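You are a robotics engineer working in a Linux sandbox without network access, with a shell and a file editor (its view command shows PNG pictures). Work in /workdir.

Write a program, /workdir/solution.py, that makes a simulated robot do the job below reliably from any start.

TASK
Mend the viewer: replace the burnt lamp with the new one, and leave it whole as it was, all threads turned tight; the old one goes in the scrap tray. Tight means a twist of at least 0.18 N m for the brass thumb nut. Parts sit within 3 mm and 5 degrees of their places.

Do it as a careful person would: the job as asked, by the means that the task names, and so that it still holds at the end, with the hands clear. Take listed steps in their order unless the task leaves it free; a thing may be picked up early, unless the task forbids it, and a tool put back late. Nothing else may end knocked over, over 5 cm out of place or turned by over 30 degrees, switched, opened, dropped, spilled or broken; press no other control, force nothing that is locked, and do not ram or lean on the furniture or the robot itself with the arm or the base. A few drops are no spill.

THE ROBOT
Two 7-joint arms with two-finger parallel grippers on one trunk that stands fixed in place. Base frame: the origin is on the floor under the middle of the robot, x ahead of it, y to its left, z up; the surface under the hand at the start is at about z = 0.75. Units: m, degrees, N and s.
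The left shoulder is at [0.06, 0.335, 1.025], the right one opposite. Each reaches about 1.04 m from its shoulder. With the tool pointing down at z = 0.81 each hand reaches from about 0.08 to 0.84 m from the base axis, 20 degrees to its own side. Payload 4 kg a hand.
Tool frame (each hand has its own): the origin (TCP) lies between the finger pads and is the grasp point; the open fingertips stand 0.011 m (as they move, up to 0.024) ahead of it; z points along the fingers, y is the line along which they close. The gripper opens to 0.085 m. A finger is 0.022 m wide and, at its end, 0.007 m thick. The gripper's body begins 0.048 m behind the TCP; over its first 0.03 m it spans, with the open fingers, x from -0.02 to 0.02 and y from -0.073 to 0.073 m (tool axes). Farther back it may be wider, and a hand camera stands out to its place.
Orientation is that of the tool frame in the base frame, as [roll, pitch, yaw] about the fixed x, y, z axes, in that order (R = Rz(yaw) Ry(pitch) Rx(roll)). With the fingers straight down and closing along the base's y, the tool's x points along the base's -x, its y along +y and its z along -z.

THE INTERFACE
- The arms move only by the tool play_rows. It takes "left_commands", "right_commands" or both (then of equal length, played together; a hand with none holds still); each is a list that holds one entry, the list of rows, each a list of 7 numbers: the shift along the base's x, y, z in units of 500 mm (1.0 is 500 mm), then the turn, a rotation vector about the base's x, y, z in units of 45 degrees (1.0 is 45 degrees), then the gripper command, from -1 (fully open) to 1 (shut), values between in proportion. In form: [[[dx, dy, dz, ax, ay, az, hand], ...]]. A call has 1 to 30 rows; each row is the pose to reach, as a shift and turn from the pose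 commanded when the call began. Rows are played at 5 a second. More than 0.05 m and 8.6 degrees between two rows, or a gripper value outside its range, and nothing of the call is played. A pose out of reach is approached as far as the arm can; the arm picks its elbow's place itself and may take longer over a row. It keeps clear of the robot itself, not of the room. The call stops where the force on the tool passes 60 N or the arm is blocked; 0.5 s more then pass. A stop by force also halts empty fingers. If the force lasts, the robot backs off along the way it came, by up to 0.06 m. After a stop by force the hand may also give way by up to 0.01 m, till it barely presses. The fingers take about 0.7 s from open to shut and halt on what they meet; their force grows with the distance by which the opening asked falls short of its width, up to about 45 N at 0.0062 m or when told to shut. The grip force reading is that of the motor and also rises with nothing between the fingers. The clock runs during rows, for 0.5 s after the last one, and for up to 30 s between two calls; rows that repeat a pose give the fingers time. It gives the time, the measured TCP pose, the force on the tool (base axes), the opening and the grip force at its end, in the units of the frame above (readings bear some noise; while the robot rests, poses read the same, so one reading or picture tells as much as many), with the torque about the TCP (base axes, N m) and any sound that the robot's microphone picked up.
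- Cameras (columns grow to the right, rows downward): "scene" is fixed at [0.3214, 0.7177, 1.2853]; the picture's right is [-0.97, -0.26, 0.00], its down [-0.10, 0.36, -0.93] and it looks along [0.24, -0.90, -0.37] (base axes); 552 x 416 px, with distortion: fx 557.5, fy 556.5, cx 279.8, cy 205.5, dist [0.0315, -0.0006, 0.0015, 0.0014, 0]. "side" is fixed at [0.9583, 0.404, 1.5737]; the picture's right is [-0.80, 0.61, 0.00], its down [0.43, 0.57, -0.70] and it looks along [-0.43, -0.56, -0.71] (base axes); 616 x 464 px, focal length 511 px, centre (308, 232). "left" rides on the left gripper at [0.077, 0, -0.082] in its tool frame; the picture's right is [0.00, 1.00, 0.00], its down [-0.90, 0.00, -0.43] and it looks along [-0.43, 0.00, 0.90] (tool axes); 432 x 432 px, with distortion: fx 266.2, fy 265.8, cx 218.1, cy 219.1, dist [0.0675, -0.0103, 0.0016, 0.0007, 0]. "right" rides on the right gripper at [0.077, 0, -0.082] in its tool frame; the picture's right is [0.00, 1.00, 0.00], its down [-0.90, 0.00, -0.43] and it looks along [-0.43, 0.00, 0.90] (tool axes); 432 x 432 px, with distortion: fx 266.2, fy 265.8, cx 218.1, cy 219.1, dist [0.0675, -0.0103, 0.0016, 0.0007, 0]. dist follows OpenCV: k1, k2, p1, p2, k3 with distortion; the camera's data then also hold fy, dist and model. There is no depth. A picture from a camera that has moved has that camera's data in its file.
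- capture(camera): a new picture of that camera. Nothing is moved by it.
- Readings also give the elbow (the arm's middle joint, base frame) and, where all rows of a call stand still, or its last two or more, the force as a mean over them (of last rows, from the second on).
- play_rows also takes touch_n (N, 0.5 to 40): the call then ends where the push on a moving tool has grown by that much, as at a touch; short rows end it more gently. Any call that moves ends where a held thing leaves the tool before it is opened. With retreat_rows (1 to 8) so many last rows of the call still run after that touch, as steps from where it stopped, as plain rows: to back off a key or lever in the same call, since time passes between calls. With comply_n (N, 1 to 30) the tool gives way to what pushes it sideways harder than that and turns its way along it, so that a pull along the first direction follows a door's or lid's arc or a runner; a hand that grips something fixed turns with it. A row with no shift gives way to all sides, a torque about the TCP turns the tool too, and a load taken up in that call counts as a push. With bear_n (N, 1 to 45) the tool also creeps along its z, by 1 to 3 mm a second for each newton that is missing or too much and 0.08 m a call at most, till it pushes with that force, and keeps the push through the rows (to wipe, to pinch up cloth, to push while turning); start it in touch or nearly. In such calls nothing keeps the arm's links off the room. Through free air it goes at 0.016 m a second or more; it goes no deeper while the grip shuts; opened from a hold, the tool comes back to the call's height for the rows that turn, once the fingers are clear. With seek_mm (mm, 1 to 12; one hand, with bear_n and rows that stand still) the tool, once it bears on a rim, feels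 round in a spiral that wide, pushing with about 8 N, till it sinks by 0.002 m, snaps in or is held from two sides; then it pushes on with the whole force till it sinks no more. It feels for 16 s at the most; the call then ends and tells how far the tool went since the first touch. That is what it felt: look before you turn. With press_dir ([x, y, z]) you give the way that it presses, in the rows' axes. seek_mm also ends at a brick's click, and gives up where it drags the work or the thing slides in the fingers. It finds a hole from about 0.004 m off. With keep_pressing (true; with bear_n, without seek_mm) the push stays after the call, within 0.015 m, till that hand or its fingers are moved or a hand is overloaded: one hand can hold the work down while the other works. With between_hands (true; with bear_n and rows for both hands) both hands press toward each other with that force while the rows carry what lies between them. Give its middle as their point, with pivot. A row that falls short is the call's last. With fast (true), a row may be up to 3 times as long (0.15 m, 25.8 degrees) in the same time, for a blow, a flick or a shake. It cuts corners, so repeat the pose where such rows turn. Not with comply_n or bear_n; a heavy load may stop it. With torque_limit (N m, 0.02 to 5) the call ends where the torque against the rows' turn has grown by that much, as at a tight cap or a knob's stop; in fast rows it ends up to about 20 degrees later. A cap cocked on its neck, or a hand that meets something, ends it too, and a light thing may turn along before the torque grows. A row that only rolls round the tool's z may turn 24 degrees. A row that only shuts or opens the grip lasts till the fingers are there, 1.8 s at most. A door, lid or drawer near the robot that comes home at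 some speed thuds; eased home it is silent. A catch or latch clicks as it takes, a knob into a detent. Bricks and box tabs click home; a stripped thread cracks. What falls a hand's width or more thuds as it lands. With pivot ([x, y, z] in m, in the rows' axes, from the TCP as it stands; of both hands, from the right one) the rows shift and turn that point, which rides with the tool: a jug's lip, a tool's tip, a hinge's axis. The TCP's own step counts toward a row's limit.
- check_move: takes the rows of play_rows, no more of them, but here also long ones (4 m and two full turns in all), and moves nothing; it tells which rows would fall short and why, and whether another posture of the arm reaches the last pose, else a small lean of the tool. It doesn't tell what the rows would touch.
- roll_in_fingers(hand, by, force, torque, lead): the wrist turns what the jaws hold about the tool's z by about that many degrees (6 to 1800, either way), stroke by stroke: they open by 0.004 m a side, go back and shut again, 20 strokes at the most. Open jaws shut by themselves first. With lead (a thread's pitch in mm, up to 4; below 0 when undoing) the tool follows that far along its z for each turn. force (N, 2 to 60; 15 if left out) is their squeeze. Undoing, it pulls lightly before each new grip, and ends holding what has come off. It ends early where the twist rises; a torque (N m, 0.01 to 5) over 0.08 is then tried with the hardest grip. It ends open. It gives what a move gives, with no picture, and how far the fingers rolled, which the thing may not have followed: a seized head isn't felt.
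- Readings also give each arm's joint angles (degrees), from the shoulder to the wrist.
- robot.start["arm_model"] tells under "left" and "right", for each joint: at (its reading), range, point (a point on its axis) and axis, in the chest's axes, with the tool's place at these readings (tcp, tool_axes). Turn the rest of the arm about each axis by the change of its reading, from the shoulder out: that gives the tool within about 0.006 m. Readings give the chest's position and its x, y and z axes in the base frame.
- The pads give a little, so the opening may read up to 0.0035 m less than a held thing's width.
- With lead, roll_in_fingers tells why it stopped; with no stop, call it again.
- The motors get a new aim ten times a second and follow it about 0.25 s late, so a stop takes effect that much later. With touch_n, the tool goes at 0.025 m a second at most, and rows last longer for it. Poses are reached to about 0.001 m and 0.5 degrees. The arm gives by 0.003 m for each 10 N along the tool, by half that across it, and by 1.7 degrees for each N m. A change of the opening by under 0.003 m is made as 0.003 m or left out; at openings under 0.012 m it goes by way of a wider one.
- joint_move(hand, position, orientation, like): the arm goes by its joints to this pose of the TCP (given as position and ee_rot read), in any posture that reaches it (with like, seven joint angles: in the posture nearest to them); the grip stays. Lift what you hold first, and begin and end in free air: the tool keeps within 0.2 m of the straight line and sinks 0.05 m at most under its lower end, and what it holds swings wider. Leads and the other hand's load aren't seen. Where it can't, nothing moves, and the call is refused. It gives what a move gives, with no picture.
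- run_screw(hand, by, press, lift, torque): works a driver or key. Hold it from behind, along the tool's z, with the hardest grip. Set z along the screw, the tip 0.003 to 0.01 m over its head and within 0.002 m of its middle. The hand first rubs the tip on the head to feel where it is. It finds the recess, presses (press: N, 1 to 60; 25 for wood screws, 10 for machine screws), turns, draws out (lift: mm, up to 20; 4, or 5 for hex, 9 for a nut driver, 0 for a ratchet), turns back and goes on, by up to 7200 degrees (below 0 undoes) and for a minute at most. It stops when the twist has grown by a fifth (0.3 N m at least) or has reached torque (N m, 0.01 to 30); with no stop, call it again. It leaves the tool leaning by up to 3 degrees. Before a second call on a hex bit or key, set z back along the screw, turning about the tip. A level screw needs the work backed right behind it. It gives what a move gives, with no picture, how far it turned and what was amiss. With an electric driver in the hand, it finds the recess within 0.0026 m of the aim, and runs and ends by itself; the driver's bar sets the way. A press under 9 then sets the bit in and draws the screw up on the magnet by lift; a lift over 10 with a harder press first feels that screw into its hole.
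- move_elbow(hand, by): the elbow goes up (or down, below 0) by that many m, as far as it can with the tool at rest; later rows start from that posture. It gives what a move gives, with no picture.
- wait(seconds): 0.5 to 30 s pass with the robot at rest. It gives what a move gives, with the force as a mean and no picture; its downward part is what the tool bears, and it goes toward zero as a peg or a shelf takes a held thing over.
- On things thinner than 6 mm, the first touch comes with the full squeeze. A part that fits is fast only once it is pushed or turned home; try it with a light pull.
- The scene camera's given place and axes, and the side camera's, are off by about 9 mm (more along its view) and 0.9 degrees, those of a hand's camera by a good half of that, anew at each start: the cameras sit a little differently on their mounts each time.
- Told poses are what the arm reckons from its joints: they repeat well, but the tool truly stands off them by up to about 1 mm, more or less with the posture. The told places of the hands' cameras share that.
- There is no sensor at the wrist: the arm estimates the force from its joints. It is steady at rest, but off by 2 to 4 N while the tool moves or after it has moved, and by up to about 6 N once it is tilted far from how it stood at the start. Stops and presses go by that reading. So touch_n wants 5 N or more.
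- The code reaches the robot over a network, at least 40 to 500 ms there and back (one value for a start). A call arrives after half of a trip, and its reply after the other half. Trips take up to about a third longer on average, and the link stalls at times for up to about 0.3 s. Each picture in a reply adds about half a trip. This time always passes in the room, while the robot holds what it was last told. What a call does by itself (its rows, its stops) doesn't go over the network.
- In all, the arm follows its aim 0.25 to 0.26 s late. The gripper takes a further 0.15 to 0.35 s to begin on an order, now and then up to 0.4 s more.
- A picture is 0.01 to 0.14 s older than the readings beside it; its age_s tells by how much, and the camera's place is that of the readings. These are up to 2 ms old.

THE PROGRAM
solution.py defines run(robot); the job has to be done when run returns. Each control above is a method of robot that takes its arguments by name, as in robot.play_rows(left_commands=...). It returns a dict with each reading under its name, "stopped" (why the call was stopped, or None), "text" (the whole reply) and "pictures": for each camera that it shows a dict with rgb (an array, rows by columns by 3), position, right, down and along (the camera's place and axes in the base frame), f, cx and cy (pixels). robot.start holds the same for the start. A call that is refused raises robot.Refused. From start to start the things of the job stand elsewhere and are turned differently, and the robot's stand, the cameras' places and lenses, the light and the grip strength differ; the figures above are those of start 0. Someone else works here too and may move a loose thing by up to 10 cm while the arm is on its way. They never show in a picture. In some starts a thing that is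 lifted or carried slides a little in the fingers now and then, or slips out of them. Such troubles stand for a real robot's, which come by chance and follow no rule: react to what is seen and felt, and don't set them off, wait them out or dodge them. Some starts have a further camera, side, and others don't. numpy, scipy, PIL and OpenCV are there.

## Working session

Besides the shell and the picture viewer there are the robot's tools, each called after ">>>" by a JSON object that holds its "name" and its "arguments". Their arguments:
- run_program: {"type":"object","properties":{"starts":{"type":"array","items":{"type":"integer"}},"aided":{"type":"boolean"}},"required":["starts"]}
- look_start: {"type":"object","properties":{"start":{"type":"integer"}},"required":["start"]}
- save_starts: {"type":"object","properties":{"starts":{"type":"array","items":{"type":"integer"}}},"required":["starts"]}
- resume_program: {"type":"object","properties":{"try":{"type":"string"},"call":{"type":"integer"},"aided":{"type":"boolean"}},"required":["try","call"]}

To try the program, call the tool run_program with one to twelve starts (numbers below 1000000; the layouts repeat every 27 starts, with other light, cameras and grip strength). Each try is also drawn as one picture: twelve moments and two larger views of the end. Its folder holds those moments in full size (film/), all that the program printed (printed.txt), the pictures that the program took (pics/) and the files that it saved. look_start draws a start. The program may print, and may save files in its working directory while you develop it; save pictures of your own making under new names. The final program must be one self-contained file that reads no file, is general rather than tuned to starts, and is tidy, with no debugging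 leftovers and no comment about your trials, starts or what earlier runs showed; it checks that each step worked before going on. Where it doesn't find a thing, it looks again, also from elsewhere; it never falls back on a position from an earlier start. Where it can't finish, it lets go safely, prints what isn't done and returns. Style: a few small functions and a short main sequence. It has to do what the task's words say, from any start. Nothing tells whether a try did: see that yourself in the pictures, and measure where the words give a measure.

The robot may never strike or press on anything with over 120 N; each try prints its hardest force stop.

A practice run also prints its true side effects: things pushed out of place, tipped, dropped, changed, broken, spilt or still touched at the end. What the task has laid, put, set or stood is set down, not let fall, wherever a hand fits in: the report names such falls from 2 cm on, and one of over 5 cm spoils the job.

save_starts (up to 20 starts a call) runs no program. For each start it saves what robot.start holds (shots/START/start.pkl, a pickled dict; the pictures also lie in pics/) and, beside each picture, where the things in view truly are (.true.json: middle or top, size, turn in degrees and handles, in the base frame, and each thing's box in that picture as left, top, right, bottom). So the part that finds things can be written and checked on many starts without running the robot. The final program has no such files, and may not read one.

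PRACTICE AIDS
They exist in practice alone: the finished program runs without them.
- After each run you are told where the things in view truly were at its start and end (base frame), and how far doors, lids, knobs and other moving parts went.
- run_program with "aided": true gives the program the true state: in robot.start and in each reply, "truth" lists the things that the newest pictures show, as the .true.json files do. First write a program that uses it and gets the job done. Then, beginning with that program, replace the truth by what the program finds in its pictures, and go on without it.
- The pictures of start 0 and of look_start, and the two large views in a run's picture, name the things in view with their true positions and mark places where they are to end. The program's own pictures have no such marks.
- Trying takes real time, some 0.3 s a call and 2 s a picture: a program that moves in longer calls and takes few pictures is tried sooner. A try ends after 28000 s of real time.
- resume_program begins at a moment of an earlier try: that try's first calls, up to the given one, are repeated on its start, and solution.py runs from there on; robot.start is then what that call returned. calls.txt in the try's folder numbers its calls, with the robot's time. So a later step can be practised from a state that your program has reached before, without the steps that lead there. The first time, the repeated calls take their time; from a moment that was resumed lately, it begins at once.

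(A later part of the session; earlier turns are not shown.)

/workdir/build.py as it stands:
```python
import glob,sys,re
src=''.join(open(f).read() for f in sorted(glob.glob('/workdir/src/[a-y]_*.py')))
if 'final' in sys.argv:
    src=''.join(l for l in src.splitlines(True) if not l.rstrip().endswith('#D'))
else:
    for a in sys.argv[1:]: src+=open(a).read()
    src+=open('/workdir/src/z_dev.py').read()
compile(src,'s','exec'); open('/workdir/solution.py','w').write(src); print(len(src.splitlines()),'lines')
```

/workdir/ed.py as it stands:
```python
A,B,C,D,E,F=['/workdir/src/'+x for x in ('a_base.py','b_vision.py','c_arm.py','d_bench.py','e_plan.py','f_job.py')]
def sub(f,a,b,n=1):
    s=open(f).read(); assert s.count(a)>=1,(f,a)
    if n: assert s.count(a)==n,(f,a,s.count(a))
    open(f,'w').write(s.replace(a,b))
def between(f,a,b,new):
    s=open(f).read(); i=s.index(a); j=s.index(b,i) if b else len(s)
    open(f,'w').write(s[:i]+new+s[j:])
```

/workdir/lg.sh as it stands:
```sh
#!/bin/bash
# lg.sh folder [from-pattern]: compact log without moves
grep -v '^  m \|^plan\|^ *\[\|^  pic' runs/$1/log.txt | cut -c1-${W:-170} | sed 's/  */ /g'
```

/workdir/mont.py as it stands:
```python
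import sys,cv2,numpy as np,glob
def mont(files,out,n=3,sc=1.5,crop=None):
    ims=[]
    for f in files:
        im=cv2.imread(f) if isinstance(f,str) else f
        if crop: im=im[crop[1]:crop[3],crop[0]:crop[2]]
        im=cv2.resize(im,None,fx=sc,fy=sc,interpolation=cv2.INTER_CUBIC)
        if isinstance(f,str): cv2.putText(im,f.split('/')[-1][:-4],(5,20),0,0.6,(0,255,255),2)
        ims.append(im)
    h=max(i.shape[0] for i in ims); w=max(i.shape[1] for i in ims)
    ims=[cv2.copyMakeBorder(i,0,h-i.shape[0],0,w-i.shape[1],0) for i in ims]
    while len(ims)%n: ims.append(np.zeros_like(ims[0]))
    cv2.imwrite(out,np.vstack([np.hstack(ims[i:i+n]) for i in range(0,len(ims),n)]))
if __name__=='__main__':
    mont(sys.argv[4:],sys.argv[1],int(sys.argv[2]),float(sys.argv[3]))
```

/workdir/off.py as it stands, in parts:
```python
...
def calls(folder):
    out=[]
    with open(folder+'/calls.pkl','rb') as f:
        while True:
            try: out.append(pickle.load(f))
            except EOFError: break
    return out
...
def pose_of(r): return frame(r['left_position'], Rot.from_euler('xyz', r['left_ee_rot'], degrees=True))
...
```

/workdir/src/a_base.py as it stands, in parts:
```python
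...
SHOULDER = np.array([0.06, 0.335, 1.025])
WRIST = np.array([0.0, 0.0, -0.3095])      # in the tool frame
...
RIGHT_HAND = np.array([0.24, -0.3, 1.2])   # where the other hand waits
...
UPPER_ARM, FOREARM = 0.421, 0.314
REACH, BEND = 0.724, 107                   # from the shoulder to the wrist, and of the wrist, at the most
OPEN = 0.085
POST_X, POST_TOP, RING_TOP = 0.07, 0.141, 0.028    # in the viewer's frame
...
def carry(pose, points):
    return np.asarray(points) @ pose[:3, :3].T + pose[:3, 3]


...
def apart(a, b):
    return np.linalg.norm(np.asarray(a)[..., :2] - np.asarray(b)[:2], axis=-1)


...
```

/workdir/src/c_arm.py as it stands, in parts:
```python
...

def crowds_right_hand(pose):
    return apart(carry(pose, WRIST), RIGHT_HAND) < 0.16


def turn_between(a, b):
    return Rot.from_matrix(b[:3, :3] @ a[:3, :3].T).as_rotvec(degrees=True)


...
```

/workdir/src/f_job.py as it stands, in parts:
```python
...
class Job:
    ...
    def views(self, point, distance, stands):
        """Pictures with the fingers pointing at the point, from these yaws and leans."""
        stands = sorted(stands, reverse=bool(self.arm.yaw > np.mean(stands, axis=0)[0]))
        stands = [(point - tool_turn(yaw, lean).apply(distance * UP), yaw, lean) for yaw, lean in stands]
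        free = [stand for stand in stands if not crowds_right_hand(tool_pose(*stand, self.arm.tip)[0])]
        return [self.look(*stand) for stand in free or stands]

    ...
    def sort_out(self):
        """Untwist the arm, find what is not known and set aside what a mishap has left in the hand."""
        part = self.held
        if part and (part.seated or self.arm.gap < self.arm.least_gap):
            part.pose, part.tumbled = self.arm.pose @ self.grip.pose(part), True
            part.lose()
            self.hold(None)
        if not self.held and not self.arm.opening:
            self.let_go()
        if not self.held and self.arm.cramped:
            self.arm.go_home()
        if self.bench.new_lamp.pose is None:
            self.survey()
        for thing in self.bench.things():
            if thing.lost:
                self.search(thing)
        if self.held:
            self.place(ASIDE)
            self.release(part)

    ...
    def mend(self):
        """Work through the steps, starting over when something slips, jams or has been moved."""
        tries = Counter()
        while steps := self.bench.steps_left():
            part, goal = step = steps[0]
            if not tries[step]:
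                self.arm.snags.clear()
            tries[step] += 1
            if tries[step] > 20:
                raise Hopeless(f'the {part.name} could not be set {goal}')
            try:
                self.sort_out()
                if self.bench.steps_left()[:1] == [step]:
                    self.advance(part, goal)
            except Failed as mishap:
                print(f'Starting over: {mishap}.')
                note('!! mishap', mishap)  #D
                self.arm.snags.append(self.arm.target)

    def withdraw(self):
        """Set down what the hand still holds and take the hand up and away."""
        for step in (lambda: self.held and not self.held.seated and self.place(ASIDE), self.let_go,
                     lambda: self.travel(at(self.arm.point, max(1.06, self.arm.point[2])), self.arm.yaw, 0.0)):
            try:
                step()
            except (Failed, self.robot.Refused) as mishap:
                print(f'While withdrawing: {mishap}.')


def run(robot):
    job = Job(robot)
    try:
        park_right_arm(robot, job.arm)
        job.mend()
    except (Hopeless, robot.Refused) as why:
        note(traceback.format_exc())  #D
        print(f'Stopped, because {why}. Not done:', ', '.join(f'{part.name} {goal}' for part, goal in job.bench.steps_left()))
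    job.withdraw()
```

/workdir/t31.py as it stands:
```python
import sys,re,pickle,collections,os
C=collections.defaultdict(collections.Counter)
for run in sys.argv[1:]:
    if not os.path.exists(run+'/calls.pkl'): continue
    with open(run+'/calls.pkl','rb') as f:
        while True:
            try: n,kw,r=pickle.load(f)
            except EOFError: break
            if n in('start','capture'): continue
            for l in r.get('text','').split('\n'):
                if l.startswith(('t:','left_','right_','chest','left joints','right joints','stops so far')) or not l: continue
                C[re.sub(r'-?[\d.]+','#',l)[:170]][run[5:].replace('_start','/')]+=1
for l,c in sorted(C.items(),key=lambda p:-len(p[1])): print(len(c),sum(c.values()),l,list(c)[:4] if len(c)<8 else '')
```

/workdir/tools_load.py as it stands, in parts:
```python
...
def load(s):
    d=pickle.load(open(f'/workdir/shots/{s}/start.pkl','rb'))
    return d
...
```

>>> {"name": "run_program", "arguments": {"starts": [124,132,135,136,137,138,139,140,141,142], "aided": true}}

```text
start 124: the program ran to its end; ended at 1236 s after 683 calls; force stops 0; side effects: none; picture: runs/023_start124/film.png
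truly, at the start (base frame, m): viewer base middle [0.487, 0.061, 0.821], turned -50.0 degrees; lamp middle [0.7, 0.058, 0.763], turned -68.0 degrees; white diffuser middle [0.487, 0.061, 0.79], turned -50.0 degrees; stage plate middle [0.487, 0.061, 0.814], turned -50.0 degrees; camera bridge middle [0.487, 0.061, 0.901], turned -50.0 degrees; black spacer sleeve middle [0.442, 0.114, 0.845], turned -50.0 degrees; black spacer sleeve middle [0.532, 0.007, 0.845], turned -50.0 degrees; brass thumb nut middle [0.442, 0.114, 0.889], turned -50.0 degrees; brass thumb nut middle [0.532, 0.007, 0.889], turned -50.0 degrees; scrap tray top [0.687, -0.116, 0.753], turned -113.0 degrees
truly, at the end (base frame, m): viewer base middle [0.486, 0.06, 0.821], turned -49.0 degrees; lamp middle [0.486, 0.059, 0.785], turned 70.0 degrees; white diffuser middle [0.485, 0.059, 0.79], turned -49.0 degrees; stage plate middle [0.485, 0.06, 0.814], turned -49.0 degrees; camera bridge middle [0.485, 0.06, 0.901], turned -49.0 degrees; black spacer sleeve middle [0.44, 0.112, 0.845], turned -58.0 degrees; black spacer sleeve middle [0.531, 0.007, 0.845], turned -49.0 degrees; brass thumb nut middle [0.44, 0.113, 0.889], turned -72.0 degrees; brass thumb nut middle [0.532, 0.007, 0.89], turned -131.0 degrees; burnt lamp middle [0.682, -0.115, 0.768], turned 144.0 degrees; scrap tray top [0.687, -0.116, 0.753], turned -113.0 degrees; scrap tray middle [0.687, -0.116, 0.77], turned 67.0 degrees
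Starting over: the part slipped out of the fingers.
Starting over: the part slipped out of the fingers.
Starting over: the part slipped out of the fingers.
Starting over: the part slipped out of the fingers.

start 132: the program ran to its end; ended at 1318 s after 671 calls; force stops 0; side effects: none; picture: runs/023_start132/film.png
truly, at the start (base frame, m): viewer base middle [0.693, 0.141, 0.821], turned -64.0 degrees; lamp middle [0.54, 0.029, 0.763], turned -12.0 degrees; white diffuser middle [0.693, 0.141, 0.79], turned -64.0 degrees; stage plate middle [0.693, 0.141, 0.814], turned -64.0 degrees; camera bridge middle [0.693, 0.141, 0.901], turned -64.0 degrees; black spacer sleeve middle [0.662, 0.204, 0.845], turned -64.0 degrees; black spacer sleeve middle [0.724, 0.079, 0.845], turned -64.0 degrees; brass thumb nut middle [0.662, 0.204, 0.889], turned -64.0 degrees; brass thumb nut middle [0.724, 0.079, 0.889], turned -64.0 degrees; scrap tray top [0.567, -0.101, 0.753], turned 47.0 degrees; scrap tray middle [0.567, -0.101, 0.77], turned -133.0 degrees
truly, at the end (base frame, m): viewer base middle [0.693, 0.141, 0.821], turned -64.0 degrees; lamp middle [0.693, 0.141, 0.785], turned 92.0 degrees; white diffuser middle [0.693, 0.142, 0.79], turned -65.0 degrees; stage plate middle [0.692, 0.141, 0.814], turned -64.0 degrees; camera bridge middle [0.692, 0.142, 0.901], turned -64.0 degrees; black spacer sleeve middle [0.662, 0.204, 0.845], turned -63.0 degrees; black spacer sleeve middle [0.723, 0.078, 0.845], turned -60.0 degrees; brass thumb nut middle [0.662, 0.204, 0.889], turned -97.0 degrees; brass thumb nut middle [0.723, 0.078, 0.89], turned 59.0 degrees; burnt lamp middle [0.569, -0.1, 0.766], turned -80.0 degrees; scrap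 tray top [0.567, -0.101, 0.753], turned 47.0 degrees; leaflet middle [0.917, -0.052, 0.883], turned -84.0 degrees; scrap tray middle [0.567, -0.101, 0.77], turned -133.0 degrees
Starting over: the part slipped out of the fingers.
Starting over: the part slipped out of the fingers.
Starting over: the nut is not where it should be.
Starting over: the arm was stopped.
Starting over: the part slipped out of the fingers.
Starting over: the part slipped out of the fingers.
Starting over: the part slipped out of the fingers.

start 135: the program ran to its end; ended at 1182 s after 617 calls; force stops 0; side effects: none; picture: runs/023_start135/film.png
truly, at the start (base frame, m): viewer base middle [0.482, -0.01, 0.821], turned -60.0 degrees; lamp middle [0.593, -0.215, 0.763], turned 90.0 degrees; white diffuser middle [0.482, -0.01, 0.79], turned -60.0 degrees; stage plate middle [0.482, -0.01, 0.814], turned -60.0 degrees; camera bridge middle [0.482, -0.01, 0.901], turned -60.0 degrees; black spacer sleeve middle [0.447, 0.05, 0.845], turned -60.0 degrees; black spacer sleeve middle [0.517, -0.071, 0.845], turned -60.0 degrees; brass thumb nut middle [0.447, 0.05, 0.889], turned -60.0 degrees; brass thumb nut middle [0.517, -0.071, 0.889], turned -60.0 degrees; scrap tray top [0.73, -0.007, 0.753], turned -44.0 degrees
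truly, at the end (base frame, m): viewer base middle [0.482, -0.01, 0.821], turned -60.0 degrees; lamp middle [0.483, -0.01, 0.785], turned -161.0 degrees; white diffuser middle [0.482, -0.01, 0.79], turned -61.0 degrees; stage plate middle [0.482, -0.01, 0.814], turned -60.0 degrees; camera bridge middle [0.482, -0.01, 0.901], turned -60.0 degrees; black spacer sleeve middle [0.447, 0.05, 0.845], turned -45.0 degrees; black spacer sleeve middle [0.518, -0.071, 0.845], turned -63.0 degrees; brass thumb nut middle [0.447, 0.05, 0.889], turned 42.0 degrees; brass thumb nut middle [0.518, -0.071, 0.89], turned -36.0 degrees; burnt lamp middle [0.731, -0.007, 0.766], turned -26.0 degrees; scrap tray top [0.73, -0.007, 0.753], turned -44.0 degrees; scrap tray middle [0.73, -0.007, 0.77], turned 136.0 degrees
Starting over: the part slipped out of the fingers.
Starting over: the part slipped out of the fingers.
Starting over: the part slipped out of the fingers.
Starting over: the part slipped out of the fingers.

start 136: the program ran to its end; ended at 1312 s after 709 calls; force stops 0; side effects: none; picture: runs/023_start136/film.png
truly, at the start (base frame, m): viewer base middle [0.728, 0.144, 0.821], turned -102.0 degrees; lamp middle [0.489, 0.106, 0.763], turned 128.0 degrees; white diffuser middle [0.728, 0.144, 0.79], turned -102.0 degrees; stage plate middle [0.728, 0.144, 0.814], turned -102.0 degrees; camera bridge middle [0.728, 0.144, 0.901], turned -102.0 degrees; black spacer sleeve middle [0.742, 0.213, 0.845], turned -102.0 degrees; black spacer sleeve middle [0.713, 0.076, 0.845], turned -102.0 degrees; brass thumb nut middle [0.742, 0.213, 0.889], turned -102.0 degrees; brass thumb nut middle [0.713, 0.076, 0.889], turned -102.0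 degrees; scrap tray top [0.66, -0.135, 0.753], turned -133.0 degrees
truly, at the end (base frame, m): viewer base middle [0.728, 0.145, 0.821], turned -102.0 degrees; lamp middle [0.728, 0.145, 0.785], turned 76.0 degrees; white diffuser middle [0.728, 0.145, 0.79], turned -102.0 degrees; stage plate middle [0.728, 0.145, 0.814], turned -102.0 degrees; camera bridge middle [0.728, 0.145, 0.901], turned -102.0 degrees; black spacer sleeve middle [0.741, 0.213, 0.845], turned -95.0 degrees; black spacer sleeve middle [0.713, 0.076, 0.845], turned -100.0 degrees; brass thumb nut middle [0.742, 0.213, 0.889], turned 115.0 degrees; brass thumb nut middle [0.713, 0.076, 0.889], turned -65.0 degrees; burnt lamp middle [0.661, -0.136, 0.766], turned -94.0 degrees; scrap tray top [0.66, -0.135, 0.753], turned -133.0 degrees; scrap tray middle [0.66, -0.135, 0.77], turned 47.0 degrees; leaflet middle [1.014, 0.066, 0.883], turned -94.0 degrees
Starting over: the part slipped out of the fingers.
Starting over: the new lamp is not where it should be.

start 137: the program ran to its end; ended at 1747 s after 957 calls; force stops 0; side effects: none; picture: runs/023_start137/film.png
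truly, at the start (base frame, m): viewer base middle [0.642, 0.112, 0.821], turned -43.0 degrees; lamp middle [0.671, -0.107, 0.763], turned -168.0 degrees; white diffuser middle [0.642, 0.112, 0.79], turned -43.0 degrees; stage plate middle [0.642, 0.112, 0.814], turned -43.0 degrees; camera bridge middle [0.642, 0.112, 0.901], turned -43.0 degrees; black spacer sleeve middle [0.591, 0.16, 0.845], turned -43.0 degrees; black spacer sleeve middle [0.693, 0.064, 0.845], turned -43.0 degrees; brass thumb nut middle [0.591, 0.16, 0.889], turned -43.0 degrees; brass thumb nut middle [0.693, 0.064, 0.889], turned -43.0 degrees; scrap tray top [0.57, -0.215, 0.753], turned 90.0 degrees
truly, at the end (base frame, m): viewer base middle [0.641, 0.112, 0.821], turned -43.0 degrees; lamp middle [0.641, 0.112, 0.785], turned -83.0 degrees; white diffuser middle [0.642, 0.112, 0.79], turned -46.0 degrees; stage plate middle [0.642, 0.111, 0.814], turned -43.0 degrees; camera bridge middle [0.641, 0.112, 0.901], turned -43.0 degrees; black spacer sleeve middle [0.591, 0.16, 0.845], turned -43.0 degrees; black spacer sleeve middle [0.692, 0.064, 0.845], turned -63.0 degrees; brass thumb nut middle [0.59, 0.16, 0.889], turned -136.0 degrees; brass thumb nut middle [0.693, 0.064, 0.89], turned 106.0 degrees; burnt lamp middle [0.57, -0.215, 0.766], turned -39.0 degrees; scrap tray top [0.57, -0.215, 0.753], turned 90.0 degrees; leaflet middle [0.918, -0.07, 0.883], turned -77.0 degrees; scrap tray middle [0.57, -0.215, 0.77], turned -90.0 degrees
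Starting over: the part slipped out of the fingers.
Starting over: the part slipped out of the fingers.
Starting over: the part slipped out of the fingers.
Starting over: the part slipped out of the fingers.
Starting over: the part slipped out of the fingers.
Starting over: the part slipped out of the fingers.

start 138: the program ran to its end; ended at 710 s after 280 calls; force stops 0; side effects: none; picture: runs/023_start138/film.png
truly, at the start (base frame, m): viewer base middle [0.561, 0.024, 0.821], turned -165.0 degrees; lamp middle [0.643, 0.178, 0.763], turned 99.0 degrees; white diffuser middle [0.561, 0.024, 0.79], turned -165.0 degrees; stage plate middle [0.561, 0.024, 0.814], turned -165.0 degrees; camera bridge middle [0.561, 0.024, 0.901], turned -165.0 degrees; black spacer sleeve middle [0.628, 0.042, 0.845], turned -165.0 degrees; black spacer sleeve middle [0.493, 0.005, 0.845], turned -165.0 degrees; brass thumb nut middle [0.628, 0.042, 0.889], turned -165.0 degrees; brass thumb nut middle [0.493, 0.005, 0.889], turned -165.0 degrees; scrap tray top [0.52, -0.215, 0.753], turned 90.0 degrees; scrap tray middle [0.52, -0.215, 0.77], turned -90.0 degrees
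truly, at the end (base frame, m): viewer base middle [0.561, 0.024, 0.821], turned -165.0 degrees; lamp middle [0.643, 0.178, 0.763], turned 99.0 degrees; white diffuser middle [0.561, 0.023, 0.79], turned -165.0 degrees; stage plate middle [0.561, 0.024, 0.814], turned -165.0 degrees; camera bridge middle [0.372, 0.164, 0.781], turned 67.0 degrees; black spacer sleeve middle [0.629, 0.042, 0.845], turned -158.0 degrees; black spacer sleeve middle [0.494, 0.006, 0.845], turned -152.0 degrees; brass thumb nut middle [0.54, 0.222, 0.757], turned 16.0 degrees; brass thumb nut middle [0.509, 0.171, 0.757], turned 92.0 degrees; scrap tray top [0.52, -0.215, 0.753], turned 90.0 degrees; green catch cup middle [0.515, 0.485, 0.771], turned -90.0 degrees; scrap tray middle [0.52, -0.215, 0.77], turned -90.0 degrees; yellow catch cup middle [0.605, 0.485, 0.771], turned -90.0 degrees
Starting over: the part slipped out of the fingers.
Starting over: the part slipped out of the fingers.
Starting over: the part slipped out of the fingers.
Starting over: the arm was stopped.
Starting over: the arm was stopped.
Starting over: the arm was stopped.
Starting over: the arm was stopped.
Starting over: the arm was stopped.
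Starting over: the arm was stopped.
Starting over: the arm was stopped.
Starting over: the arm was stopped.
Starting over: the arm was stopped.
Starting over: the arm was stopped.
Starting over: the arm was stopped.
Starting over: the arm was stopped.
Starting over: the arm was stopped.
Starting over: the arm was stopped.
Starting over: the arm was stopped.
Starting over: the arm was stopped.
Starting over: the arm was stopped.
Starting over: the arm was stopped.
Stopped, because the bridge could not be set aside. Not done: bridge aside, sleeve aside, sleeve aside, plate aside, diffuser aside, burnt lamp into the tray, new lamp into its place, bridge into its place, nut into its place, nut into its place, nut tight, nut tight
While withdrawing: the arm was stopped.
While withdrawing: the arm was stopped.
While withdrawing: the arm was stopped.

start 139: the program ran to its end; ended at 1385 s after 683 calls; force stops 0; side effects: none; picture: runs/023_start139/film.png
truly, at the start (base frame, m): viewer base middle [0.664, -0.021, 0.821], turned -171.0 degrees; lamp middle [0.76, 0.163, 0.763], turned 111.0 degrees; white diffuser middle [0.664, -0.021, 0.79], turned -171.0 degrees; stage plate middle [0.664, -0.021, 0.814], turned -171.0 degrees; camera bridge middle [0.664, -0.021, 0.901], turned -171.0 degrees; black spacer sleeve middle [0.733, -0.01, 0.845], turned -171.0 degrees; black spacer sleeve middle [0.594, -0.031, 0.845], turned -171.0 degrees; brass thumb nut middle [0.733, -0.01, 0.889], turned -171.0 degrees; brass thumb nut middle [0.594, -0.031, 0.889], turned -171.0 degrees; scrap tray top [0.57, -0.265, 0.753], turned 90.0 degrees
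truly, at the end (base frame, m): viewer base middle [0.664, -0.021, 0.821], turned -171.0 degrees; lamp middle [0.664, -0.021, 0.785], turned 117.0 degrees; white diffuser middle [0.664, -0.02, 0.79], turned -172.0 degrees; stage plate middle [0.664, -0.02, 0.814], turned -171.0 degrees; camera bridge middle [0.664, -0.02, 0.901], turned -172.0 degrees; black spacer sleeve middle [0.732, -0.01, 0.845], turned -167.0 degrees; black spacer sleeve middle [0.595, -0.031, 0.845], turned -66.0 degrees; brass thumb nut middle [0.733, -0.01, 0.889], turned 112.0 degrees; brass thumb nut middle [0.595, -0.031, 0.889], turned 61.0 degrees; burnt lamp middle [0.571, -0.265, 0.766], turned 95.0 degrees; scrap tray top [0.57, -0.265, 0.753], turned 90.0 degrees; scrap tray middle [0.57, -0.265, 0.77], turned -90.0 degrees; leaflet middle [0.931, 0.053, 0.883], turned -87.0 degrees
Starting over: the part slipped out of the fingers.
Starting over: the sleeve is not where it should be.
Starting over: the part slipped out of the fingers.

start 140: the program ran to its end; ended at 914 s after 400 calls; force stops 0; side effects: none; picture: runs/023_start140/film.png
truly, at the start (base frame, m): viewer base middle [0.672, -0.025, 0.821], turned -109.0 degrees; lamp middle [0.548, -0.014, 0.763], turned -68.0 degrees; white diffuser middle [0.672, -0.025, 0.79], turned -109.0 degrees; stage plate middle [0.672, -0.025, 0.814], turned -109.0 degrees; camera bridge middle [0.672, -0.025, 0.901], turned -109.0 degrees; black spacer sleeve middle [0.695, 0.042, 0.845], turned -109.0 degrees; black spacer sleeve middle [0.65, -0.091, 0.845], turned -109.0 degrees; brass thumb nut middle [0.695, 0.042, 0.889], turned -109.0 degrees; brass thumb nut middle [0.65, -0.091, 0.889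], turned -109.0 degrees; scrap tray top [0.523, -0.156, 0.753], turned -87.0 degrees; scrap tray middle [0.523, -0.156, 0.77], turned 93.0 degrees
truly, at the end (base frame, m): viewer base middle [0.672, -0.025, 0.821], turned -109.0 degrees; lamp middle [0.548, -0.014, 0.763], turned -68.0 degrees; white diffuser middle [0.691, 0.041, 0.867], turned -94.0 degrees; stage plate middle [0.556, 0.219, 0.756], turned -150.0 degrees; camera bridge middle [0.42, 0.04, 0.781], turned -90.0 degrees; black spacer sleeve middle [0.615, 0.144, 0.775], turned -114.0 degrees; black spacer sleeve middle [0.623, -0.135, 0.76], turned 158.0 degrees; brass thumb nut middle [0.69, 0.175, 0.757], turned -106.0 degrees; brass thumb nut middle [0.525, 0.084, 0.757], turned -49.0 degrees; burnt lamp middle [0.672, -0.025, 0.785], turned -109.0 degrees; scrap tray top [0.523, -0.156, 0.753], turned -87.0 degrees; leaflet middle [0.864, -0.093, 0.883], turned -88.0 degrees; red catch cup middle [0.695, 0.435, 0.771], turned -90.0 degrees
Starting over: the part slipped out of the fingers.
Starting over: the part slipped out of the fingers.
Starting over: the part slipped out of the fingers.
Stopped, because the diffuser is not to be found. Not done: sleeve aside, sleeve aside, diffuser aside, burnt lamp into the tray, new lamp into its place, diffuser into its place, plate into its place, sleeve into its place, sleeve into its place, bridge into its place, nut into its place, nut into its place, nut tight, nut tight

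start 141: the program ran to its end; ended at 1101 s after 571 calls; force stops 0; side effects: none; picture: runs/023_start141/film.png
truly, at the start (base frame, m): viewer base middle [0.583, 0.149, 0.821], turned -81.0 degrees; lamp middle [0.426, 0.109, 0.763], turned -47.0 degrees; white diffuser middle [0.583, 0.149, 0.79], turned -81.0 degrees; stage plate middle [0.583, 0.149, 0.814], turned -81.0 degrees; camera bridge middle [0.583, 0.149, 0.901], turned -81.0 degrees; black spacer sleeve middle [0.572, 0.218, 0.845], turned -81.0 degrees; black spacer sleeve middle [0.593, 0.08, 0.845], turned -81.0 degrees; brass thumb nut middle [0.572, 0.218, 0.889], turned -81.0 degrees; brass thumb nut middle [0.593, 0.08, 0.889], turned -81.0 degrees; scrap tray top [0.602, -0.117, 0.753], turned 82.0 degrees; scrap tray middle [0.602, -0.117, 0.77], turned -98.0 degrees
truly, at the end (base frame, m): viewer base middle [0.583, 0.149, 0.821], turned -81.0 degrees; lamp middle [0.584, 0.149, 0.785], turned 47.0 degrees; white diffuser middle [0.583, 0.15, 0.79], turned -81.0 degrees; stage plate middle [0.583, 0.15, 0.814], turned -81.0 degrees; camera bridge middle [0.583, 0.15, 0.901], turned -82.0 degrees; black spacer sleeve middle [0.573, 0.219, 0.845], turned -99.0 degrees; black spacer sleeve middle [0.593, 0.081, 0.845], turned -84.0 degrees; brass thumb nut middle [0.572, 0.219, 0.889], turned 170.0 degrees; brass thumb nut middle [0.594, 0.08, 0.89], turned -139.0 degrees; burnt lamp middle [0.603, -0.117, 0.766], turned -93.0 degrees; scrap tray top [0.602, -0.117, 0.753], turned 82.0 degrees; scrap tray middle [0.602, -0.117, 0.77], turned -98.0 degrees; leaflet middle [0.867, -0.088, 0.883], turned -85.0 degrees
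Starting over: the part slipped out of the fingers.

start 142: the program ran to its end; ended at 1330 s after 666 calls; force stops 0; side effects: none; picture: runs/023_start142/film.png
truly, at the start (base frame, m): viewer base middle [0.552, 0.067, 0.821], turned -81.0 degrees; lamp middle [0.741, 0.07, 0.763], turned 169.0 degrees; white diffuser middle [0.552, 0.067, 0.79], turned -81.0 degrees; stage plate middle [0.552, 0.067, 0.814], turned -81.0 degrees; camera bridge middle [0.552, 0.067, 0.901], turned -81.0 degrees; black spacer sleeve middle [0.541, 0.136, 0.845], turned -81.0 degrees; black spacer sleeve middle [0.564, -0.002, 0.845], turned -81.0 degrees; brass thumb nut middle [0.541, 0.136, 0.889], turned -81.0 degrees; brass thumb nut middle [0.564, -0.002, 0.889], turned -81.0 degrees; scrap tray top [0.52, -0.215, 0.753], turned 90.0 degrees; scrap tray middle [0.52, -0.215, 0.77], turned -90.0 degrees
truly, at the end (base frame, m): viewer base middle [0.553, 0.067, 0.821], turned -81.0 degrees; lamp middle [0.553, 0.068, 0.785], turned -99.0 degrees; white diffuser middle [0.553, 0.068, 0.79], turned -82.0 degrees; stage plate middle [0.553, 0.068, 0.814], turned -81.0 degrees; camera bridge middle [0.552, 0.068, 0.901], turned -81.0 degrees; black spacer sleeve middle [0.542, 0.137, 0.845], turned -72.0 degrees; black spacer sleeve middle [0.563, -0.002, 0.845], turned -79.0 degrees; brass thumb nut middle [0.542, 0.136, 0.889], turned 140.0 degrees; brass thumb nut middle [0.564, -0.002, 0.89], turned -48.0 degrees; burnt lamp middle [0.522, -0.215, 0.766], turned -88.0 degrees; scrap tray top [0.52, -0.215, 0.753], turned 90.0 degrees; scrap tray middle [0.52, -0.215, 0.77], turned -90.0 degrees; leaflet middle [0.892, 0.104, 0.883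], turned -93.0 degrees
Starting over: the part slipped out of the fingers.
Starting over: the part slipped out of the fingers.
Starting over: the nut is not where it should be.
Starting over: the part slipped out of the fingers.
Starting over: the nut is not where it should be.
```

```bash
cd /workdir; grep -B9 -A8 -m1 'arm was stopped' runs/023_start138/log.txt | cut -c1-360 | sed 's/  */ /g'; echo; grep -B4 -A2 -m1 'arm was stopped' runs/023_start132/log.txt | cut -c1-360 | sed 's/  */ /g'; python3 t31.py runs/023*
```

```text
 pic 63 call 251
FIT confirm bridge 0.69 [0.3599 0.1449 0.768 ] tilt 90.0 moved [-0.6 0. 0. ] err [-0.1 -1.1 0. ] tilt 91 dyaw 0.1
plan bridge aside ((np.float64(6.002189433463622), np.float64(180.09368219765395), -38), array([0. , 0. , 0.0161]), 0.034, np.float64(51.999999999999986))
 m t611.8 [0.4059 0.145 0.828 ] y180 l-38.0 e0.0 err [ 0.2 -1.1 -0.2] r[-0.1 -0.1 0.2] F[-0.6 1. 1.6] gap 0.0484 
 m t615.0 [0.4059 0.145 0.768 ] y180 l-38.0 e0.0 err [-0.3 -0.6 -0.3] r[-0.1 -0. 0.2] F[-1.1 -0.5 2.1] gap 0.0484 {'touch_n': 10} 
 m t617.0 [0.4059 0.145 0.768 ] y180 l-38.0 e0.0 err [ 0.1 -0.4 -0.1] r[-0.1 -0.1 -0. ] F[-0.3 -0.4 0.9] gap 0.0340 
 pic 64 call 255
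 m t622.6 [0.4059 0.145 0.7959] y180 l-38.0 e0.0 err [ 0.2 -0.8 0.4] r[-0.1 -0.4 -0. ] F[-3. 1.8 -1.3] gap 0.0340 
 m t626.8 [0.39 0.145 0.82 ] y150 l52.0 e0.0 err [ 7.6 -4.2 5.5] r[10.2 20.2 7.7] F[-0.3 1.2 -4.6] gap 0.0340 left hand out of reach, approached as far as the arm can: row 10 (row 10: joint 4 at its end (1 is at the shoulder); short by 0.004 m and 8.0 degrees)
!! mishap the arm was stopped
 m t631.6 [0.375 0.145 0.8195] y180 l52.0 e0.0 err [25. 2.3 6.6] r[ 3.9 22.1 -22. ] F[-0.7 -0.5 -4.1] gap 0.0340 left hand out of reach, approached as far as the arm can: row 2 (row 2: joint 4 at its end (1 is at the shoulder); short by 0.007 m and 8.0 degrees)
!! mishap the arm was stopped
 m t636.7 [0.39 0.19 0.8188] y210 l52.0 e0.0 err [ 8. -35.6 7. ] r[ -1.3 22.9 -50.5] F[-1.4 0.6 -2.9] gap 0.0340 left hand out of reach, approached as far as the arm can: row 2 (row 2: joint 4 at its end (1 is at the shoulder); short by 0.004 m and 6.0 degrees)
!! mishap the arm was stopped
 m t641.4 [0.39 0.205 0.8191] y120 l52.0 e0.0 err [ 3.2 -67.4 7.2] r[14.4 17.2 38.1] F[-2. 0.6 -3. ] gap 0.0340 left hand out of reach, approached as far as the arm can: row 2 (row 2: joint 4 at its end (1 is at the shoulder); short by 0.011 m and 7.0 degrees)
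!! mishap the arm was stopped
 m t646.2 [0.42 0.235 0.8193] y150 l52.0 e0.0 err [-20.7 -90.6 7.4] r[ 9.7 20.1 8.2] F[-1.4 0.8 -2.5] gap 0.0340 left hand out of reach, approached as far as the arm can: row 2 (row 2: joint 4 at its end (1 is at the shoulder); short by 0.017 m and 4.0 degrees)
!! mishap the arm was stopped

 m t600.1 [0.4141 0.191 0.765 ] y88 l-38.0 e0.0 err [0.6 0.3 0.2] r[-0.2 0. -0.1] F[-0.3 0.3 -0.1] gap 0.0296 
 pic 70 call 274
 m t602.4 [0.4141 0.191 0.7875] y88 l-38.0 e0.0 err [ 0.7 -0.3 0.7] r[-0.3 -0.1 -0.1] F[ 0.7 0. -0.9] gap 0.0296 
 m t605.9 [0.39 0.19 0.7848] y120 l52.0 e0.0 err [ 3.8 -0.9 1.8] r[ 6.6 3.6 -2.7] F[ 0.8 -1.8 -1.4] gap 0.0296 left hand out of reach, approached as far as the arm can: row 12 (row 12: joint 4 at its end (1 is at the shoulder); short by 0.004 m and 8.0 degrees)
!! mishap the arm was stopped
 m t608.4 [0.39 0.205 0.7848] y90 l52.0 e0.0 err [ 0. -0.3 -0.2] r[ 0.1 -0. -0.1] F[ 0.1 -1.7 -1.8] gap 0.0296 
 pic 71 call 278
10 10 right hand out of reach, approached as far as the arm can: row # 
8 50 stopped in row # (left hand): the torque grew by the amount asked; the commanded pose is now the measured one 
5 11 stopped in row # (left hand): the force on the tool changed by as much as was asked; the commanded pose now lies on the row's line, as far along as the tool got ['023/124', '023/135', '023/136', '023/140']
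3 4 stopped in row # (left hand): the held thing left the tool; the commanded pose is now the measured one ['023/124', '023/132', '023/135']
2 22 left hand out of reach, approached as far as the arm can: row # (row #: joint # at its end (# is at the shoulder); short by # m and # degrees) ['023/132', '023/138']
1 1 heard: thud ['023/124']
```

```bash
cd /workdir && ./lg.sh 023_start140 | grep -v '^hold\|^FIT held\|^shift' | awk '/INJECT/{f++} f>=2' | cut -c1-170 | tail -32
```

```text
!! mishap the part slipped out of the fingers
search diffuser None [(0.34, [0.537, 0.161, 0.789]), (0.29, [0.615, 0.213, 0.777]), (0.29, [0.699, 0.069, 0.799]), (0.28, [0.761, 0.089, 0.777]), (0.24, [0.766, -0.057, 0
FIT close diffuser 0.18 [0.5173 0.1976 0.798 ] tilt 180.0 moved [ 0. 0. 36.] err [-173.7 156.6 -87. ] tilt 53 dyaw 0.0
FIT close diffuser 0.20 [0.6079 0.2509 0.798 ] tilt 180.0 moved [ 0. 0. 36.] err [-83.1 209.9 -87. ] tilt 53 dyaw 0.0
FIT close diffuser 0.11 [0.6703 0.0728 0.8087] tilt 99.3 moved [-8.5 36.7 9.7] err [-15.3 14.9 -61.2] tilt 53 dyaw 0.0
search diffuser 0.54 [(0.47, [0.8, -0.304, 0.777]), (0.29, [0.505, 0.193, 0.75]), (0.16, [0.776, 0.112, 0.777]), (0.13, [0.718, 0.054, 0.799]), (0.12, [0.527, 0.003, 0.77
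FIT close diffuser 0.15 [ 0.8049 -0.2635 0.777 ] tilt 95.7 moved [-10. 36.1 -0. ] err [ 117.6 -322. -91.8] tilt 53 dyaw 0.0
FIT close diffuser 0.25 [0.52 0.1928 0.7826] tilt 151.8 moved [ 3.2 -1.4 32.6] err [-179.3 149.8 -100.3] tilt 53 dyaw 0.0
FIT close diffuser 0.14 [0.7932 0.0428 0.777 ] tilt 90.0 moved [0. 0. 0.] err [101.7 19.8 -90. ] tilt 53 dyaw 0.0
search diffuser 0.42 [(0.32, [0.609, 0.431, 0.777]), (0.26, [0.516, 0.194, 0.777]), (0.24, [0.61, 0.441, 0.75]), (0.24, [0.588, 0.246, 0.777]), (0.11, [0.554, 0.01, 0.777
FIT close diffuser 0.21 [0.604 0.4448 0.777 ] tilt 90.0 moved [-0.6 36. 0. ] err [-86.7 385.8 -90. ] tilt 53 dyaw 0.0
FIT close diffuser 0.24 [0.5038 0.189 0.7505] tilt 26.2 moved [-13.1 -7.2 -11.5] err [-179.4 149.5 -100.4] tilt 53 dyaw 0.0
FIT close diffuser 0.19 [0.5917 0.4371 0.777 ] tilt 90.0 moved [0. 0. 0.] err [-81.3 396.1 -90. ] tilt 53 dyaw 0.0
search diffuser 0.64 [(0.37, [0.803, -0.268, 0.777]), (0.23, [0.692, 0.056, 0.891]), (0.21, [0.762, 0.095, 0.777]), (0.17, [0.681, 0.039, 0.825]), (0.17, [0.766, -0.061, 
FIT close diffuser 0.15 [ 0.8058 -0.2643 0.7799] tilt 94.8 moved [-8.9 36.1 2.9] err [ 118.7 -322.8 -88.6] tilt 53 dyaw 0.0
FIT close diffuser 0.20 [0.6953 0.0431 0.927 ] tilt 180.0 moved [ 0. 0. 36.] err [ 4.3 2.1 42. ] tilt 53 dyaw 0.0
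FIT close diffuser 0.16 [0.7935 0.0352 0.7769] tilt 87.5 moved [ 0.6 -11.6 -0.1] err [101.9 12.1 -89.4] tilt 53 dyaw 0.0
Traceback (most recent call last):
 File "solution.py", line 1491, in run
 job.mend()
 ~~~~~~~~^^
 File "solution.py", line 1469, in mend
 self.sort_out()
 ~~~~~~~~~~~~~^^
 File "solution.py", line 1419, in sort_out
 self.search(thing)
 ~~~~~~~~~~~^^^^^^^
 File "solution.py", line 1157, in search
 raise Hopeless(f'the {thing.name} is not to be found')
<run_path>.Hopeless: the diffuser is not to be found

END t 913.6
```

```bash
cd /workdir && cat > t33.py <<'E'
from off import *
import sys
rows=[]
for run in sys.argv[1:]:
    with open(run+'/calls.pkl','rb') as f:
        while True:
            try: n,kw,r=pickle.load(f)
            except EOFError: break
            if 'left_position' in r and n=='play_rows':
                w=carry(pose_of(r),WRIST); rows.append((np.linalg.norm(w-SHOULDER),r['left_joint angles'][3],'out of reach' in r['text'],run[-3:],w.round(2)))
rows.sort(key=lambda r:r[0])
seen=set()
for r in rows:
    key=(round(r[0],2),r[2],r[3])
    if r[0]<0.33 and key not in seen: seen.add(key); print('%.3f'%r[0],*r[1:])
print([ (round(r[0],3),r[3]) for r in rows if r[2] and r[0]>0.33])
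E
python3 t33.py runs/023* runs/021* | head -30
```

```text
0.235 145.0 True 132 [0.29 0.39 1.02]
0.238 145.2 True 138 [0.24 0.21 1.1 ]
0.239 145.0 False 125 [0.17 0.23 1.21]
0.269 140.4 False 129 [0.29 0.19 1.03]
0.277 140.9 False 129 [0.28 0.16 1.03]
0.296 137.3 False 136 [0.24 0.1  0.99]
0.300 133.3 False 125 [0.29 0.31 1.21]
0.300 133.6 False 132 [0.34 0.22 1.02]
0.305 135.8 False 136 [0.23 0.09 0.97]
0.306 132.3 False 125 [0.3  0.28 1.21]
0.307 132.4 False 132 [0.34 0.22 0.96]
0.309 133.3 False 129 [0.29 0.44 1.2 ]
0.310 132.0 False 124 [0.36 0.27 1.06]
0.330 129.3 False 129 [0.14 0.52 1.29]
0.330 129.4 False 142 [0.35 0.32 1.19]
[(np.float64(0.72), '125')]
```

```bash
cd /workdir && cat > e1.py <<'E'
from ed import *
sub(A,'''REACH, BEND = 0.724, 107                   # from the shoulder to the wrist, and of the wrist, at the most
''','''FOLDED, REACH = 0.265, 0.724               # the least and the most from the shoulder to the wrist
BEND = 107                                 # how far the wrist bends
''')
between(C,'def crowds_right_hand(pose):','def turn_between','''def hemmed_in(pose):
    """True if the wrist would come too near the other hand or its own shoulder."""
    wrist = carry(pose, WRIST)
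    return apart(wrist, RIGHT_HAND) < 0.16 or np.linalg.norm(wrist - SHOULDER) < FOLDED


''')
sub(E,'crowds_right_hand','hemmed_in')
sub(F,'crowds_right_hand','hemmed_in')
sub(F,'if not self.held and self.arm.cramped:','if self.arm.cramped:')
E
python3 e1.py && python3 build.py drop.py && grep -n 'cramped' src/*.py
```

```text
1561 lines
src/c_arm.py:55:        self.least_gap, self.target, self.snags, self.cramped = 0.0, np.eye(4), [], True
src/c_arm.py:63:        self.cramped |= joints[5] < 0 or abs(joints[[0, 2]]).max() > 120 or 'out of reach' in reply.get('text', '')
src/c_arm.py:136:        self.lean, self.cramped = 0.0, False
src/f_job.py:387:        if self.arm.cramped:
```

```bash
cd /workdir && python3 - <<'E'
from ed import *
sub(F,'''            except Failed as mishap:
                print(f'Starting over''','''            except (Failed, self.robot.Refused) as mishap:
                print(f'Starting over''')
sub(F,"    except (Hopeless, robot.Refused) as why:","    except Hopeless as why:")
E
python3 build.py drop.py
```

```text
1561 lines
```

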